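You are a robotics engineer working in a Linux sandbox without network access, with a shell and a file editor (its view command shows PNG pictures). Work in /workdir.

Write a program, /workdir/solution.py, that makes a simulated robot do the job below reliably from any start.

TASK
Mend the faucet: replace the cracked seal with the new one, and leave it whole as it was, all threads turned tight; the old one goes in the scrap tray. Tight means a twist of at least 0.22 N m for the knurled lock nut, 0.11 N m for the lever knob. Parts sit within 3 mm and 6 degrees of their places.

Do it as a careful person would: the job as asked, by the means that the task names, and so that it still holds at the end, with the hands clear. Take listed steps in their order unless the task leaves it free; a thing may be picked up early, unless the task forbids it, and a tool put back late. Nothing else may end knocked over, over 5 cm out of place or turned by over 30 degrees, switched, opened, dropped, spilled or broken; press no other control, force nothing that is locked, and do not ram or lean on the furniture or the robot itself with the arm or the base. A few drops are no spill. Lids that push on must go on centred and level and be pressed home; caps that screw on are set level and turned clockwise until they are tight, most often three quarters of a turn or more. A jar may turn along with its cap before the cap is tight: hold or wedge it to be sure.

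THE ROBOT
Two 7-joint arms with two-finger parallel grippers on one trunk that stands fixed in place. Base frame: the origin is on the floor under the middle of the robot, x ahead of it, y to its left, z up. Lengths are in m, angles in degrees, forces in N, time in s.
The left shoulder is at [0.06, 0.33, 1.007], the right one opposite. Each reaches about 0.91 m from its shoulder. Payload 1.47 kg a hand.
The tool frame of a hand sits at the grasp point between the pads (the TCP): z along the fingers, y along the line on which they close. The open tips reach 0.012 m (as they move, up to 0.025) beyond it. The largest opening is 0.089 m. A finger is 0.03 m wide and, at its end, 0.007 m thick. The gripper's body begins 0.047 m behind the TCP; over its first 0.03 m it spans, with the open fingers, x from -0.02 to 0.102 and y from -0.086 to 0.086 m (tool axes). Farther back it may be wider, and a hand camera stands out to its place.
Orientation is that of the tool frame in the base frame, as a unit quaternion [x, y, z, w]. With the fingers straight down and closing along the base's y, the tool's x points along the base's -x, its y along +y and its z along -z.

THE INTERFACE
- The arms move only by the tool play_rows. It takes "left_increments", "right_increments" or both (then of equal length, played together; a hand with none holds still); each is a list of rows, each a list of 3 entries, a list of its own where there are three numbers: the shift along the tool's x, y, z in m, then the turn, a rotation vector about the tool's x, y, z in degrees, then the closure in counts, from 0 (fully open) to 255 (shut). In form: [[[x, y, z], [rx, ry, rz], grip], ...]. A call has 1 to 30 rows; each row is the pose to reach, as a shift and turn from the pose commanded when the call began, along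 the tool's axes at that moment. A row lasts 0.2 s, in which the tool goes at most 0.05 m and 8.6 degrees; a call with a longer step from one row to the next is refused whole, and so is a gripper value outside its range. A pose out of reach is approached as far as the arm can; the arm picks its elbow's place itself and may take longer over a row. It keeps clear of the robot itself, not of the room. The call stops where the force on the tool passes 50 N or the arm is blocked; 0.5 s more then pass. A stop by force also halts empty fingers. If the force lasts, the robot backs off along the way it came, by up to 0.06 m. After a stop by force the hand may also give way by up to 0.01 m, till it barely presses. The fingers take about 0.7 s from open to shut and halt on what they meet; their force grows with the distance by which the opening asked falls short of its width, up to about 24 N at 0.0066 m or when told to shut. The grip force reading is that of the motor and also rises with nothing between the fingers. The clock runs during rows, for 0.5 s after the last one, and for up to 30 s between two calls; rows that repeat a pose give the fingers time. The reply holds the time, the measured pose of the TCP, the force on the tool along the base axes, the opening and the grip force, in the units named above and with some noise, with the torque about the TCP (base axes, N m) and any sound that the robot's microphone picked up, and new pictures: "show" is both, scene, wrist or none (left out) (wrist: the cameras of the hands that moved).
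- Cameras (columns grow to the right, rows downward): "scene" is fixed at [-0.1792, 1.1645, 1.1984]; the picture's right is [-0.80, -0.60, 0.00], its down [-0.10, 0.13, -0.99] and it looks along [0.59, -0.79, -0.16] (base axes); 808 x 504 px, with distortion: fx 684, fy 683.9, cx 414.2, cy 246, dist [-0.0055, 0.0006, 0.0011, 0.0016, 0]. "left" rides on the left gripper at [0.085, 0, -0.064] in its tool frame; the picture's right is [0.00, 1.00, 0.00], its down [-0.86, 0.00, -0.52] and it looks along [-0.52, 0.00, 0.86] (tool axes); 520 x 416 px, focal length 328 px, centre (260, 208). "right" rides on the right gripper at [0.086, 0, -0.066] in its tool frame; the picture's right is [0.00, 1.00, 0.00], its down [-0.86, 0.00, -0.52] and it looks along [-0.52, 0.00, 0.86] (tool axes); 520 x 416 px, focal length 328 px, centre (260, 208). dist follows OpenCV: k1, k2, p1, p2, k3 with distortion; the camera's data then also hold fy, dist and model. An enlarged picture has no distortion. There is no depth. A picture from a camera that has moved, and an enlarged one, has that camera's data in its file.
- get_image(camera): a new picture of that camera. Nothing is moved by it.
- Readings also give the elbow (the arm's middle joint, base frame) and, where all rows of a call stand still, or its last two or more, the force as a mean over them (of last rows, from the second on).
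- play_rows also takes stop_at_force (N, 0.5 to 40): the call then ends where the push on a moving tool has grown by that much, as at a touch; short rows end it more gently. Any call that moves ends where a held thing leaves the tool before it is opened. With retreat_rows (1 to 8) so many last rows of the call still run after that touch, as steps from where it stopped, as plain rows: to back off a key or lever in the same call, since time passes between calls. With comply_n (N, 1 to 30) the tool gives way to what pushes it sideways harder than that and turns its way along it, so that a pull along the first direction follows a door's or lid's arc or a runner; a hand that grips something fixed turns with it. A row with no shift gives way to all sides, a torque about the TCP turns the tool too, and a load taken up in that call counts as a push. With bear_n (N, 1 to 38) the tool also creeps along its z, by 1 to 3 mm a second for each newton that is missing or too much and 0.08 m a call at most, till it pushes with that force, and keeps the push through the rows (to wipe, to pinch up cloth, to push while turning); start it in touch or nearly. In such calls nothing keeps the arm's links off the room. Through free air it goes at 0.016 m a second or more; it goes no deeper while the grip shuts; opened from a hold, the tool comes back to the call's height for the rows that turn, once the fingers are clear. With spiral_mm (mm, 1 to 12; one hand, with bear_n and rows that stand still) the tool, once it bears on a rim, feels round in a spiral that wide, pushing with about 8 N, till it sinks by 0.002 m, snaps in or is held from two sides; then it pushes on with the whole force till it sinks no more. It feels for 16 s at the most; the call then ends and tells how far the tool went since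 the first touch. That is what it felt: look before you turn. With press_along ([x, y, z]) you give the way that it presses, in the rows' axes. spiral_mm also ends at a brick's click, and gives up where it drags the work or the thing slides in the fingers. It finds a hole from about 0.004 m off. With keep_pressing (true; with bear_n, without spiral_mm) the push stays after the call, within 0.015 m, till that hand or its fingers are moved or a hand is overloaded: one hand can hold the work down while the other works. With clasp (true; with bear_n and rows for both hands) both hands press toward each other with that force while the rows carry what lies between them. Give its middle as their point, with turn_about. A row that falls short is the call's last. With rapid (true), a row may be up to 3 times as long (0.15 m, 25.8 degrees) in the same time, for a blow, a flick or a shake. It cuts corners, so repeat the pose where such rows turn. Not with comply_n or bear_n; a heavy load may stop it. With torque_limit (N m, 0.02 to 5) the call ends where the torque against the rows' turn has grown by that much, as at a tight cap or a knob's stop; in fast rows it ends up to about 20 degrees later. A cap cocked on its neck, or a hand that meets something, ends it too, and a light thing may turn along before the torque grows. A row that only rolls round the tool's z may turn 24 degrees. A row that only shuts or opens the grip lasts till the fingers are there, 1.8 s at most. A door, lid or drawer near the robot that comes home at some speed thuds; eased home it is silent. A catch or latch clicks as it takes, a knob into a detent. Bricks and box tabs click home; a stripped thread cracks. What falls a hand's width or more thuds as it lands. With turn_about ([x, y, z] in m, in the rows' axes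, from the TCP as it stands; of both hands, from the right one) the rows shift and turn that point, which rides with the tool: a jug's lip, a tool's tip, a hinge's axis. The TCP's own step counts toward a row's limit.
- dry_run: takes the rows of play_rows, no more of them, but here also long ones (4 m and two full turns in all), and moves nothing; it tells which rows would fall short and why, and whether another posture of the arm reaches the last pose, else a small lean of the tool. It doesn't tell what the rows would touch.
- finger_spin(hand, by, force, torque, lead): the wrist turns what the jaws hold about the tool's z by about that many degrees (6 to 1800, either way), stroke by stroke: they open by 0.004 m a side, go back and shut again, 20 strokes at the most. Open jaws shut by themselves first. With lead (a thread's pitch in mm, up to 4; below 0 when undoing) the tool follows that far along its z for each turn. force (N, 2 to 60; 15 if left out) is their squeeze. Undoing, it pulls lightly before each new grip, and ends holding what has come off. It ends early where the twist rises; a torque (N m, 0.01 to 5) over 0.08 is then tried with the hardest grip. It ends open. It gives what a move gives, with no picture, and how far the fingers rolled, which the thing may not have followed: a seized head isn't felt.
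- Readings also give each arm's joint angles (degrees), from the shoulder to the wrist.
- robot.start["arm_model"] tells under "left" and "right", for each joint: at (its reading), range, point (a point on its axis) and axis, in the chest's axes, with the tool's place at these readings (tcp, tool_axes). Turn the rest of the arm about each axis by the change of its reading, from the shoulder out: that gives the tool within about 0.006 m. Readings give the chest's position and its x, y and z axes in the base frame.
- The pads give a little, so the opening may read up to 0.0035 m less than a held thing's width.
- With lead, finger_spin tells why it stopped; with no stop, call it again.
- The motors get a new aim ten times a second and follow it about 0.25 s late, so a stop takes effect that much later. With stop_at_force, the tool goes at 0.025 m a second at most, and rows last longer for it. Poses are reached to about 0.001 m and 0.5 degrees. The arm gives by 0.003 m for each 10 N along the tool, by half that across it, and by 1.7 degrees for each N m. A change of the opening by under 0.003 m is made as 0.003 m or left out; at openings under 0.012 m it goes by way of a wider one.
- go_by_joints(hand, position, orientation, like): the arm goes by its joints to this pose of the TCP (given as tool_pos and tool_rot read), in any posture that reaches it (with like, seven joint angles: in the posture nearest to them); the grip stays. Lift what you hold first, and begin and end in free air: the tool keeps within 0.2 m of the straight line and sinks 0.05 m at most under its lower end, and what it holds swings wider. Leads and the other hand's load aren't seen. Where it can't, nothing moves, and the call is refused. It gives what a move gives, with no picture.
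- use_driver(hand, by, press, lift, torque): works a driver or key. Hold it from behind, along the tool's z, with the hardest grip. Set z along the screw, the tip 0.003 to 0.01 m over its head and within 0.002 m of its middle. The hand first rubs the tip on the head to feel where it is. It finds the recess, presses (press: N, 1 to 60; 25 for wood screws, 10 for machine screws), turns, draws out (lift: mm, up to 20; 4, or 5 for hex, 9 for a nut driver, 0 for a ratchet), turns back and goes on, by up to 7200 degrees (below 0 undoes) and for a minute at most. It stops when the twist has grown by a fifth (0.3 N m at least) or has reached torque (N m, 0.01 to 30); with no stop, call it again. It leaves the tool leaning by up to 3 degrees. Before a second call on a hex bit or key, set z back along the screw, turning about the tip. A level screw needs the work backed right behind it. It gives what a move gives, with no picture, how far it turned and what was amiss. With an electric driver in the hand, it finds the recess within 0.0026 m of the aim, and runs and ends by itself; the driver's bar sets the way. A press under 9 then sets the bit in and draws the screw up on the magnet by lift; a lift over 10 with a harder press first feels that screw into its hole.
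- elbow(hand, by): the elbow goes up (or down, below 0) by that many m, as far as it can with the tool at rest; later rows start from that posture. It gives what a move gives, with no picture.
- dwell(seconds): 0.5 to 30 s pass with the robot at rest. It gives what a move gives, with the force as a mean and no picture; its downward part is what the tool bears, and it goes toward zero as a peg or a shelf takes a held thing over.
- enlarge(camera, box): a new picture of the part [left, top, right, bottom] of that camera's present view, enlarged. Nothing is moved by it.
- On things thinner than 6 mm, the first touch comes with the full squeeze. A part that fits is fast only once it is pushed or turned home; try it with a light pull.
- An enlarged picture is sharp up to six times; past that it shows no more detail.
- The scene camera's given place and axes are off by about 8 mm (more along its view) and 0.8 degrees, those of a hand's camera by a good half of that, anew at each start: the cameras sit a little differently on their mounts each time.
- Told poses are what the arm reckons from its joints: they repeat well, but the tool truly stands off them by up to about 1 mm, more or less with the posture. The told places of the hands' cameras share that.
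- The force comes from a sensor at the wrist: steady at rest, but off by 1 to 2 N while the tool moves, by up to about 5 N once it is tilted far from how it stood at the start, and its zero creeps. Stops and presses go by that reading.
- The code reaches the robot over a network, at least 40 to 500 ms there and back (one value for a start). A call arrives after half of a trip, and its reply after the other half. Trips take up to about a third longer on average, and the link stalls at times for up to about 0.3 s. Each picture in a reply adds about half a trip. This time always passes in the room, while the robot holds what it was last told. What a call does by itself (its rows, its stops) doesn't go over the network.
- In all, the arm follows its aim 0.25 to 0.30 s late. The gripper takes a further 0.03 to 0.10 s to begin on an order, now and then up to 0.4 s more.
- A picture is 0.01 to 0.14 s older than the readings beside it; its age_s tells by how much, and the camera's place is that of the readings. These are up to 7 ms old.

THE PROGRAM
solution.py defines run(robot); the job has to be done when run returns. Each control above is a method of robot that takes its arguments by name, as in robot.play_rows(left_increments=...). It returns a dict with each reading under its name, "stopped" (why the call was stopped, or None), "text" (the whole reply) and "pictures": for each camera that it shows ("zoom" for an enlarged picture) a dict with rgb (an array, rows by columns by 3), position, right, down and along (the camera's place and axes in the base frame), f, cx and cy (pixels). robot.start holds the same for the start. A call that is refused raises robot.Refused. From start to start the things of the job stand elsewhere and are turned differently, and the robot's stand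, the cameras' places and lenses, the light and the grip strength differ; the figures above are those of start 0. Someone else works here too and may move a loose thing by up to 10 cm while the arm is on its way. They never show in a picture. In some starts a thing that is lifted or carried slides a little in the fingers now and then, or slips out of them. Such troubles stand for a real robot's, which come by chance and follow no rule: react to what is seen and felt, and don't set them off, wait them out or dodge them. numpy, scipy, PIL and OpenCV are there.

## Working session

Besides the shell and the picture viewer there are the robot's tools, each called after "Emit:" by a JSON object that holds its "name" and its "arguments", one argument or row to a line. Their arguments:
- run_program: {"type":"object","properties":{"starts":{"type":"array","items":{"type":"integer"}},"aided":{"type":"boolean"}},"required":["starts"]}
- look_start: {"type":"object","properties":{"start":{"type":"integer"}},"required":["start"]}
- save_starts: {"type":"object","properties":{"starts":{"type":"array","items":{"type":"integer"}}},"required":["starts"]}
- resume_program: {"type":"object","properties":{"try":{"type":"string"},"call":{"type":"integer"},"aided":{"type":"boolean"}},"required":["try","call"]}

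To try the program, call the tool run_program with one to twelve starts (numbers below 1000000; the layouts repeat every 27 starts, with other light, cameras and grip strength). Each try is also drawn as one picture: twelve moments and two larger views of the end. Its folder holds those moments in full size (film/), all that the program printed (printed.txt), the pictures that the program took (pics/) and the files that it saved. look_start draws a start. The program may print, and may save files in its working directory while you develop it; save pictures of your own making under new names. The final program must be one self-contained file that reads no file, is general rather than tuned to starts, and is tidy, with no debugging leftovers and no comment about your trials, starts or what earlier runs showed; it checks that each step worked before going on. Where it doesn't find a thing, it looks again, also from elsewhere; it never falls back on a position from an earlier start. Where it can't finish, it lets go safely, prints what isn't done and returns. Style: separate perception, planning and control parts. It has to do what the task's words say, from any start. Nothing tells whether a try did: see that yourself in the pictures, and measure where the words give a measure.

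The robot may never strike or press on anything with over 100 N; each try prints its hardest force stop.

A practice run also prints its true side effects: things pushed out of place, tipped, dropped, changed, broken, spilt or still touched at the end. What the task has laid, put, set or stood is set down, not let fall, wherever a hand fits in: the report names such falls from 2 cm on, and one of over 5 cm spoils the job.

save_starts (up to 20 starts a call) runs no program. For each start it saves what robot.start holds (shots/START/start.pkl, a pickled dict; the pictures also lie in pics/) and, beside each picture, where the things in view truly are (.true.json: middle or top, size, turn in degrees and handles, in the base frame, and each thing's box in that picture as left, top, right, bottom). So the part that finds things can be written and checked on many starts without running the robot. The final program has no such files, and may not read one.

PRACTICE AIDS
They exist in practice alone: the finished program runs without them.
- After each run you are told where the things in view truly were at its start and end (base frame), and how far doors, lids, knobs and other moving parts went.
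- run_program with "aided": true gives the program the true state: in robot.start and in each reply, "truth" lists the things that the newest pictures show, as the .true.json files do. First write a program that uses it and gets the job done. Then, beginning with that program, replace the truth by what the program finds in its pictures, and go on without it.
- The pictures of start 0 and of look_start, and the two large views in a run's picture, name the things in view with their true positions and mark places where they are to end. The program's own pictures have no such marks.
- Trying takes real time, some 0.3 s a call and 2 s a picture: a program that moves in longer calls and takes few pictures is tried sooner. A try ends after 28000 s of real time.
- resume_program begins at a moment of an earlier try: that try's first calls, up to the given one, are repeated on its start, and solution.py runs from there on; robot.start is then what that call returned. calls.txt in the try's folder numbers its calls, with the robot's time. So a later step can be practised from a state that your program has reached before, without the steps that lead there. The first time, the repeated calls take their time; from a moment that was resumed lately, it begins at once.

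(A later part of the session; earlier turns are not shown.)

View /workdir/runs/051_start110/film.png

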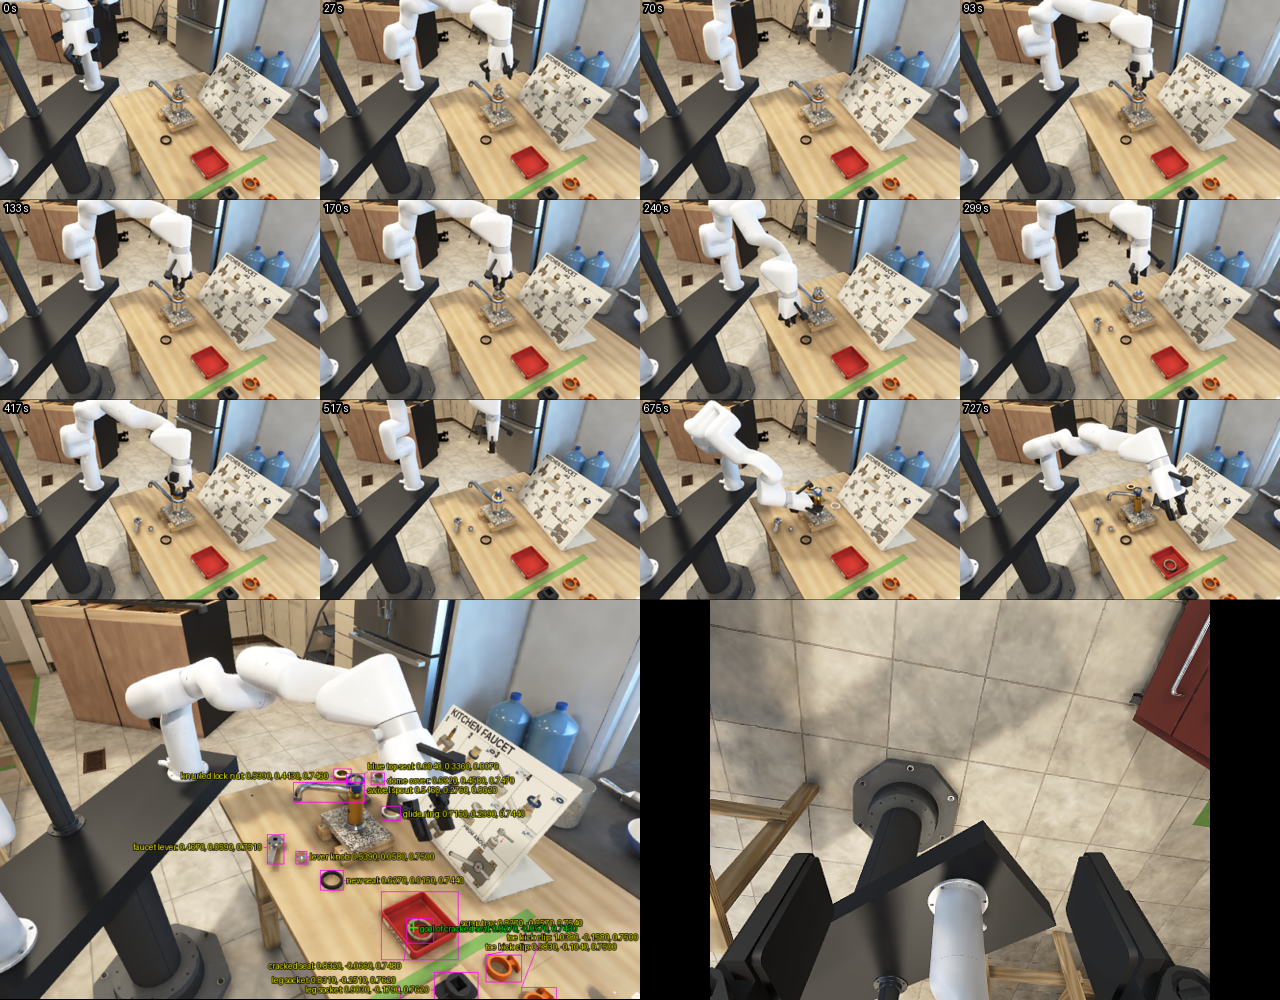

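```bash
cd /workdir/dev; ls; wc -l src/*.py
```

```text
__pycache__
a.png
b.png
b0.png
b1.png
b2.png
b3.png
b4.png
b5.png
build.py
e1.py
e2.py
e3.py
e4.py
ed.py
exp.py
exp1.py
harness.py
job_collect.py
k1.py
kin.py
lean_data.pkl
lib.py
m.png
main.py
mkres.py
mont.py
mount3.pkl
mount6.pkl
mount7.pkl
off.py
p0.png
p1.png
p2.png
p3.png
p4.png
p5.png
peg.py
res_state.py
side.py
src
src_v040b
src_v042b
src_v047
src_v049
summ.sh
t1.py
t_a.py
t_body.py
t_cal.py
t_cal2.py
t_col.py
t_col2.py
t_err.py
t_f.py
t_g.py
t_h.py
t_i.py
t_j.py
t_k.py
t_kin.py
t_lean.py
t_lean2.py
t_lean3.py
t_lean4.py
t_lean5.py
t_log.py
t_map.py
t_moved.py
t_nut.py
t_peg.py
t_plan.py
t_reach.py
t_rim.py
t_route.py
t_side.py
t_slab.py
t_smoke.py
t_sur.py
t_sweep.py
t_tray.py
t_wood.py
t_x.py
   126 src/a_base.py
   213 src/b_shapes.py
   440 src/c_perception.py
   331 src/d_planning.py
   140 src/e_control.py
   986 src/f_job.py
  2236 total
```

```bash
cd /workdir/dev; cat src/d_planning.py
```

```text
# =============================================================================
# Planning
# =============================================================================

class Chain:
    """Kinematics of one arm, for many poses at once."""

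    def __init__(self, model, chest):
        self.rest = np.array(model["at"], float)
        self.limits = np.array(model["range"], float)
        self.points = chest.to_world(model["point"])
        self.directions = unit(model["axis"]) @ chest.axes.T
        self.tcp = chest.to_world(model["tcp"])
        self.axes = chest.axes @ Rotation.from_matrix(np.array(model["tool_axes"]).T).as_matrix()
        self.shoulder = self.points[0]
        self.sense = np.sign(self.directions[0, 2])

    def forward(self, joints):
        rotation, shift = np.tile(np.eye(3), (len(joints), 1, 1)), np.zeros((len(joints), 3))
        points, directions = [], []
        for i in range(7):
            point, direction = rotation @ self.points[i] + shift, rotation @ self.directions[i]
            step = Rotation.from_rotvec(direction * (joints[:, [i]] - self.rest[i]), degrees=True).as_matrix()
            rotation, shift = step @ rotation, np.einsum("nij,nj->ni", step, shift - point) + point
            points.append(point)
            directions.append(direction)
        return rotation @ self.tcp + shift, rotation @ self.axes, np.stack(points, 1), np.stack(directions, 1)

    def outward(self, point):
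        """Azimuth of a point as seen from the shoulder."""
        return azimuth(point - self.shoulder)

    def unwound(self, pose):
        """The pose's angles, with the yaw counted the way the wrist can turn to it."""
        angles, outward = tool_angles(pose.axes), self.outward(pose.origin)
        angles[0] = outward + wrap(angles[0] - outward)
        return angles

    def line(self, begin, end, shares):
        """Poses on the straight way from one pose to another."""
        first, last = self.unwound(begin), self.unwound(end)
        return [Pose(begin.origin + share * (end.origin - begin.origin), tool_axes(*(first + share * (last - first))))
                for share in shares]

    def solve(self, poses):
        """Elbow-up joint angles for each pose, and how many degrees each keeps from trouble (below 0: no use)."""
        origins, axes = np.array([p.origin for p in poses]), np.array([p.axes for p in poses])
        joints = np.array([[self.sense * self.outward(p.origin), 30, 0, 80, 0, 70,
                            self.sense * (self.outward(p.origin) - self.unwound(p)[0])] for p in poses])
        weights = np.array([1, 1, 0.02, 1, 1, 1, 1])
        for _ in range(40):
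            tcp, now, points, directions = self.forward(joints)
            error = np.c_[origins - tcp, 0.3 * Rotation.from_matrix(axes @ now.transpose(0, 2, 1)).as_rotvec()]
            jacobian = np.concatenate([np.cross(directions, tcp[:, None] - points), 0.3 * directions], 2)
            jacobian = jacobian.transpose(0, 2, 1) * weights
            pull = np.linalg.solve(jacobian @ jacobian.transpose(0, 2, 1) + 2e-4 * np.eye(6), error[..., None])
            step = np.degrees(np.einsum("nji,nj->ni", jacobian, pull[..., 0])) * weights
            joints += step * np.minimum(1, 20 / (np.abs(step).max(1, keepdims=True) + 1e-9))
        margin = np.minimum(joints - self.limits[:, 0], self.limits[:, 1] - joints).min(1) - 15
        margin = np.min([margin, joints[:, 5] - 20, joints[:, 3] - 29], axis=0)
        return joints, np.where(np.linalg.norm(error, axis=1) < 5e-4, margin, -99.0)


@dataclass
class Bench:
    """What is known of the work place. `foot` is the point of the table under the faucet's post."""
    foot: np.ndarray
    table: TableMap
    yaw: float = 0.0
    lever_yaw: float = 0.0
    spout_yaw: float = 0.0
    peg: np.ndarray = None
    tray: Pose = None
    places: dict = field(default_factory=dict)

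    def on_post(self, height, yaw=0.0):
        return upright(self.foot + UP * height, yaw)

    def is_at_post(self, point):
        return span(point, self.foot) < 0.035

    def is_in_tray(self, point):
        return self.tray is not None and np.abs(self.tray.to_local(point)[:2]).max() < 0.05

    def seat(self, part):
        return self.on_post(part.seat, {LEVER: self.lever_yaw, SPOUT: self.spout_yaw}.get(part, 0.0))

    def blocks(self, skip=None):
        """What the hand has to keep off: rows of x, y, yaw, half length, half width, rounding and top."""
        faucet = upright(self.foot, self.yaw)
        boxes = [(faucet, 0, 0, 0.075, 0.055, 0, SLAB_TOP), (faucet, 0, 0, 0, 0, 0.019, POST_TOP),
                 (faucet, 0.052, 0, 0.017, 0.078, 0, 0.036), (faucet, -0.052, 0, 0.017, 0.078, 0, 0.036)]
        if self.peg is not None and skip != "peg":
            peg = upright(self.peg, self.yaw)
            boxes += [(peg, 0, 0, 0.035, 0.035, 0, PEG_FOOT), (peg, 0, 0, 0, 0, 0.019, PEG_TOP)]
        if self.tray is not None and skip != "tray":
            boxes += [(self.tray * upright([0, 0, 0], side), 0.053, 0, 0, 0.053, 0.003, TRAY_RIM)
                      for side in range(0, 360, 90)]
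        for part, pose in self.places.items():
            if part is not skip:
                boxes.append((pose, 0, 0, 0, 0, part.shape.radius, part.shape.height))
                if part.handle:
                    boxes.append((pose, 0.05 * part.handle, 0, 0.033, 0.009, 0, 0.023))
                if part is SPOUT:
                    boxes += [(pose, d, 0, 0.01, 0, 0.012, tube_point(d)[2] + 0.015)
                              for d in np.arange(0.04, 0.19, 0.028)]
        return np.array([[*pose.to_world([x, y, 0])[:2], pose.yaw, length, width, rounding, pose.origin[2] + top]
                         for pose, x, y, length, width, rounding, top in boxes])

    def covers(self, points, eye):
        """Whether something known stands on each point, or between it and the eye."""
        rays = points[:, None] + unit(eye - points)[:, None] * np.arange(0, 0.24, 0.008)[:, None]
        return clearance(np.pad(rays, ((0, 0), (0, 0), (0, 1))), self.blocks()) < 0.003


def clearance(balls, blocks):
    """For each set of balls (x, y, z, radius), the least distance from the blocks."""
    offset = balls[..., None, :2] - blocks[:, :2]
    along = heading(blocks[:, 2])
    local = np.stack([(offset * along[:, :2]).sum(-1), offset[..., 1] * along[:, 0] - offset[..., 0] * along[:, 1]], -1)
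    beside = np.linalg.norm(np.maximum(np.abs(local) - blocks[:, 3:5], 0), axis=-1) - blocks[:, 5]
    above = balls[..., None, 2] - blocks[:, 6]
    distance = np.hypot(np.maximum(beside, 0), np.maximum(above, 0)) + np.minimum(np.maximum(beside, above), 0)
    return (distance - balls[..., None, 3]).min((-1, -2))


def finger_balls(opening):
    tip = tip_reach(opening)
    return np.array([(x, side * (opening / 2 + out), tip - back, radius) for side in (-1, 1) for x in (-0.011, 0, 0.011)
                     for back, out, radius in ((0.004, 0.004, 0.004), (0.012, 0.005, 0.005), (0.024, 0.007, 0.007),
                                               (0.038, 0.008, 0.009), (0.054, 0.013, 0.011))])


def body_balls(opening):
    balls = [(0, side * (0.052 + opening / 4), -0.066, 0.013) for side in (-1, 1)]
    balls += [(0, y, -0.067, 0.02) for y in (-0.035, 0, 0.035)]
    balls += [(x, y, -0.071, 0.02) for x in (0.05, 0.084) for y in (-0.012, 0.012)]
    balls += [(-0.045, y, z, 0.014) for y in (-0.008, 0.008) for z in (-0.091, -0.108)]
    balls += [(-0.005, y, -0.11, 0.042) for y in (-0.02, 0.02)]
    return np.array(balls + [(0, 0, z, 0.052) for z in (-0.16, -0.2, -0.25)])


def part_balls(part):
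    """Balls around a part, in its own frame."""
    balls = [(0, 0, part.shape.height / 2, part.shape.radius + 0.002)]
    if part.handle:
        balls += [(x * part.handle, 0, 0.012, 0.014) for x in (0.035, 0.055, 0.073)]
    if part is SPOUT:
        balls += [(*tube_point(d), 0.014) for d in np.arange(0.04, 0.18, 0.025)] + [(0.18, 0, 0.08, 0.022)]
    return np.array(balls)


def placed(balls, poses):
    return np.array([np.c_[pose.to_world(balls[:, :3]), balls[:, 3]] for pose in poses])


def grip_pose(part, origin, yaw, tilt=0.0, lift=None):
    """The tool pose in which the pads hold a level part, with their lowest corner `lift` over its underside."""
    axes, slope = tool_axes(yaw, tilt), np.tan(np.radians(max(tilt, 1e-3)))
    behind = np.clip(0.002 * (1 / slope - slope), -0.012, PAD_HALF_WIDTH)
    corner = origin + UP * (part.grab if lift is None else lift) - behind * heading(yaw)
    return Pose(corner - axes @ [-PAD_HALF_WIDTH, 0, tip_reach(part.width)], axes)


SPOUT_HELD = tool_pose(tube_point(0.070), 180, 26).inverse()
STEEP, SWEEP_TILT, TIPPING_TILT = 65, 55, 62


@dataclass
class Hold:
    """A part in the jaws: its pose in the tool frame, and how the picture showed it when it was taken."""
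    part: Part
    pose: Pose
    width: float
    seen: Fit = None

    def tool_at(self, pose):
        return pose * self.pose.inverse()


class Planner:
    """Chooses poses and ways for one arm."""

    def __init__(self, chain, camera, bench):
        self.chain, self.camera, self.bench = chain, camera, bench

    def gaps(self, poses, opening, skip=None, hold=None):
        """How far the hand, and what it holds, stays from the things on the bench in each pose."""
        blocks, body = self.bench.blocks(skip), placed(body_balls(opening), poses)
        gaps = np.min([clearance(placed(finger_balls(opening), poses), blocks), clearance(body, blocks) - 0.004,
                       (body[..., 2] - body[..., 3]).min(1) - self.bench.foot[2]], axis=0)
        if hold is not None:
            gaps = np.minimum(gaps, clearance(placed(part_balls(hold.part), [p * hold.pose for p in poses]), blocks))
        return gaps

    def choose(self, poses, costs, gaps=None, rises=(0.0, 0.08), wanted=0.02):
        """The index of the best pose that the arm reaches, also when raised by each of the rises; or None."""
        costs = np.array(costs, float) + [abs(wrap(p.yaw - self.chain.outward(p.origin))) / 150 for p in poses]
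        if gaps is not None:
            costs += np.where(gaps > 0.001, 4 * np.maximum(0, 1 - gaps / wanted) ** 2, np.inf)
        order = [i for i in np.argsort(costs) if np.isfinite(costs[i])]
        for first in range(0, len(order), 80):
            batch = order[first:first + 80]
            joints, margins = self.chain.solve([poses[i].shifted(UP * rise) for i in batch for rise in rises])
            margins = margins.reshape(len(batch), -1).min(1)
            folded = joints[:, 1].reshape(len(batch), -1).min(1) < 4
            total = np.where(margins > 0, costs[batch] + np.maximum(0, 1 - margins / 12) + 0.7 * folded, np.inf)
            if np.isfinite(total.min()):
                return batch[total.argmin()]
        return None

    def _overhang(self, poses):
        """A cost for each pose in which the camera or the hand's back hangs low over what is not known to be bare."""
        points = np.array([p.to_world([[0.1, 0, -0.05], [-0.055, 0, -0.1], [-0.05, 0, -0.18]]) for p in poses])
        low = np.interp(points[..., 2] - self.bench.foot[2], (0.03, 0.06, 0.1, 0.11), (3, 0.5, 0.5, 0))
        return (low * (self.bench.table.room_at(points) == 0)).sum(1)

    def _yaws(self, point, step=15):
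        return self.chain.outward(point) + np.arange(-135, 136, step)

    def viewpoint(self, point, distance, slanted=False):
        """A pose from which the camera looks down on the point from about that far, straight or slanted."""
        tilts = (0, 8, 60, 45) if slanted else (31, 45, 15, 60)
        options = [(self.camera.tool_for(point, distance + more, yaw, tilt), 1.2 * rank + 15 * more)
                   for yaw in self._yaws(point, 30) for rank, tilt in enumerate(tilts)
                   for more in (0, 0.04, 0.08, 0.14)]
        poses, costs = zip(*options)
        best = self.choose(poses, costs + self._overhang(poses), self.gaps(poses, FULL_OPENING) - 0.015, rises=(0.0,))
        return None if best is None else poses[best]

    def grasp(self, part, pose, opening, blocked=()):
        """The tool pose in which to take a lying part, or None: upright if it can be, and unlike the blocked ones."""
        yaws = pose.yaw + np.array(part.sides) if part.sides else self._yaws(pose.origin)
        options = [(grip_pose(part, pose.origin, yaw, tilt), (2 + tilt / 8) * (tilt > 0) + 3 * bool(part.sides and i))
                   for i, yaw in enumerate(yaws) for tilt in (0, 8, 16, 25, 35, 45, 55, STEEP)]
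        poses, costs = zip(*options)
        likeness = [sum(max(0, np.trace(p.axes.T @ other.axes) - 2) for other in blocked) for p in poses]
        costs = costs + self._overhang(poses) + 10 * np.array(likeness)
        best = self.choose(poses, costs, self.gaps(poses, opening, part), wanted=0.012)
        return None if best is None else poses[best]

    def parking(self, hold, keep_off=()):
        """A level pose on a bare place of the table for the held part, from where it can be taken upright."""
        bench, part = self.bench, hold.part
        spots = bench.table.points[::4, ::4].reshape(-1, 3)
        reach = np.linalg.norm((spots - self.chain.shoulder)[:, :2], axis=1)
        spots = spots[(bench.table.room_at(spots) > part.shape.radius + 0.012) & (reach > 0.42) & (reach < 0.66)]
        balls = part_balls(part)
        around = clearance(placed(balls[:1], [Pose(spot) for spot in spots]) * [1, 1, 0, 1], bench.blocks(part))
        costs = 3 * np.maximum(0, 1 - around / 0.05) + 3 * np.maximum(0, 1 - bench.table.room_at(spots) / 0.07) \
            + 6 * np.linalg.norm(spots - bench.foot, axis=1) \
            + [9 * sum(span(spot, other) < 0.05 for other in keep_off) for spot in spots]
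        options = [(pose, costs[i]) for i in np.argsort(costs)[:100] for angle in range(-105, 106, 15)
                   for pose in [upright(spots[i], self.chain.outward(spots[i]) + angle)]
                   if np.all(bench.table.room_at(pose.to_world(balls[:, :3])) > balls[:, 3] + 0.008)]
        if not options:
            return None
        poses, costs = zip(*options)
        tools = [hold.tool_at(pose) for pose in poses]
        later = [grip_pose(part, pose.origin, pose.yaw) for pose in poses]
        gaps = np.min([self.gaps(tools, hold.width + 0.02, part), self.gaps(later, part.width + 0.02, part),
                       clearance(placed(balls, poses) * [1, 1, 0, 1], bench.blocks(part)) - 0.01], axis=0)
        best = self.choose(tools, costs + self._overhang(tools), gaps, wanted=0.025)
        return None if best is None else poses[best]

    def peg_sweep(self, hold):
        """Where the tilted hand begins and ends a sweep that draws the held part's low side over the peg; or None."""
        part, top = hold.part, self.bench.peg + UP * (PEG_TOP + hold.part.hook)
        pivot, length = hold.pose.to_world([0, 0, part.shape.height / 2]), 0.085 if part.handle else part.shape.radius
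        sweeps = [[tool_pose(top + ahead * heading(yaw), yaw, SWEEP_TILT) * Pose(-pivot)
                   for ahead in (0.034 + 0.6 * length, 0.006 - length)] for yaw in self._yaws(top, 10)]
        gaps = np.minimum(*[self.gaps(poses, hold.width, "peg") for poses in zip(*sweeps)])
        ends = self.chain.solve([end for _, end in sweeps])[1]
        best = self.choose([begin for begin, _ in sweeps], np.where(ends > 0, 0, np.inf), gaps)
        return None if best is None else sweeps[best]

    def peg_pose(self):
        """How the spout is to sit on its peg: in the arm's reach, and out of the way."""
        bench, angles = self.bench, np.arange(-90, 91, 10)
        poses = [upright(bench.peg + UP * PEG_FOOT, bench.spout_yaw + angle) for angle in angles]
        tools = [pose * SPOUT_HELD.inverse() for pose in poses]
        tubes = placed(part_balls(SPOUT)[2:], poses)
        loose = np.array([[*pose.origin[:2], 0, 0, 0, 0.09, 9] for pose in bench.places.values()
                          if not bench.is_at_post(pose.origin)] + [[*bench.foot[:2], 0, 0, 0, 0.1, 9]])
        costs = np.abs(angles) / 45 + 60 * np.maximum(0, -clearance(tubes, loose))
        gaps = np.minimum(self.gaps(tools, 0.04, SPOUT), clearance(tubes, bench.blocks(SPOUT)))
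        best = self.choose(tools, costs, gaps, rises=(0.0, 0.2))
        return None if best is None else poses[best]

    def steep_yaw(self):
        """The side from which the steeply tilted hand gets at the seal's seat."""
        seat = self.bench.seat(OLD_SEAL).origin
        yaws = self._yaws(seat, 10)
        poses = [grip_pose(OLD_SEAL, seat, yaw, STEEP) for yaw in yaws]
        costs = [abs(abs(yaw - self.chain.outward(seat)) - 60) / 20 - 0.3 * np.sign(self.chain.outward(seat) - yaw)
                 * self.chain.sense for yaw in yaws]
        gaps = clearance(placed(body_balls(0.06)[-5:], poses), self.bench.blocks(OLD_SEAL))
        best = self.choose(poses, costs, gaps, rises=(0.0, 0.08, 0.17))
        return None if best is None else yaws[best]

    def over_tray(self, hold):
        """The tool pose in which the held seal lies on the middle of the tray's floor."""
        middle, level = self.bench.tray.origin + UP * (TRAY_FLOOR + 0.006), tool_angles(hold.pose.axes.T)[1]
        options = [(tool_pose(middle, yaw, tilt) * Pose(-hold.pose.origin), abs(tilt - level) / 15)
                   for yaw in self._yaws(middle, 10) for tilt in (5, 15, 25, 33, 40, 46)]
        poses, costs = zip(*options)
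        best = self.choose(poses, costs + self._overhang(poses), self.gaps(poses, 0.056, "tray"))
        return None if best is None else poses[best]

    def route(self, begin, end, opening, hold=None):
        """Poses by way of which the hand goes up, across and down, as low as the things on the bench allow."""
        low = max(begin.origin[2], end.origin[2], self.bench.foot[2] + 0.09)
        best, widest = None, -np.inf
        for pull, steepest in ((0.0, 90), (0.06, 90), (0.12, 90), (0.0, 30), (0.0, 0), (0.08, 0)):
            for z in np.arange(low, max(low, self.bench.foot[2] + 0.31) + 0.001, 0.015):
                corners = [Pose(at_height(pose.origin - pull * heading(self.chain.outward(pose.origin)), z),
                                tool_axes(*np.minimum(tool_angles(pose.axes), (180, steepest, 90))))
                           for pose in (begin, end)]
                way = self.chain.line(*corners, np.linspace(0, 1, 19))
                ramps = [ramp for pose, corner in zip((begin, end), corners) if pull or steepest < 90
                         for ramp in self.chain.line(pose, corner, (0.35, 0.7))]
                gap = self.gaps(way + ramps, opening, hold and hold.part, hold).min()
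                if gap > widest + 0.003 and self.chain.solve(way[::3])[1].min() > -3:
                    best, widest = corners, gap
                    if gap > 0.015:
                        return [*best, end]
            if widest > 0.004:
                break
        return None if best is None or widest < -0.002 else [*best, end]
```

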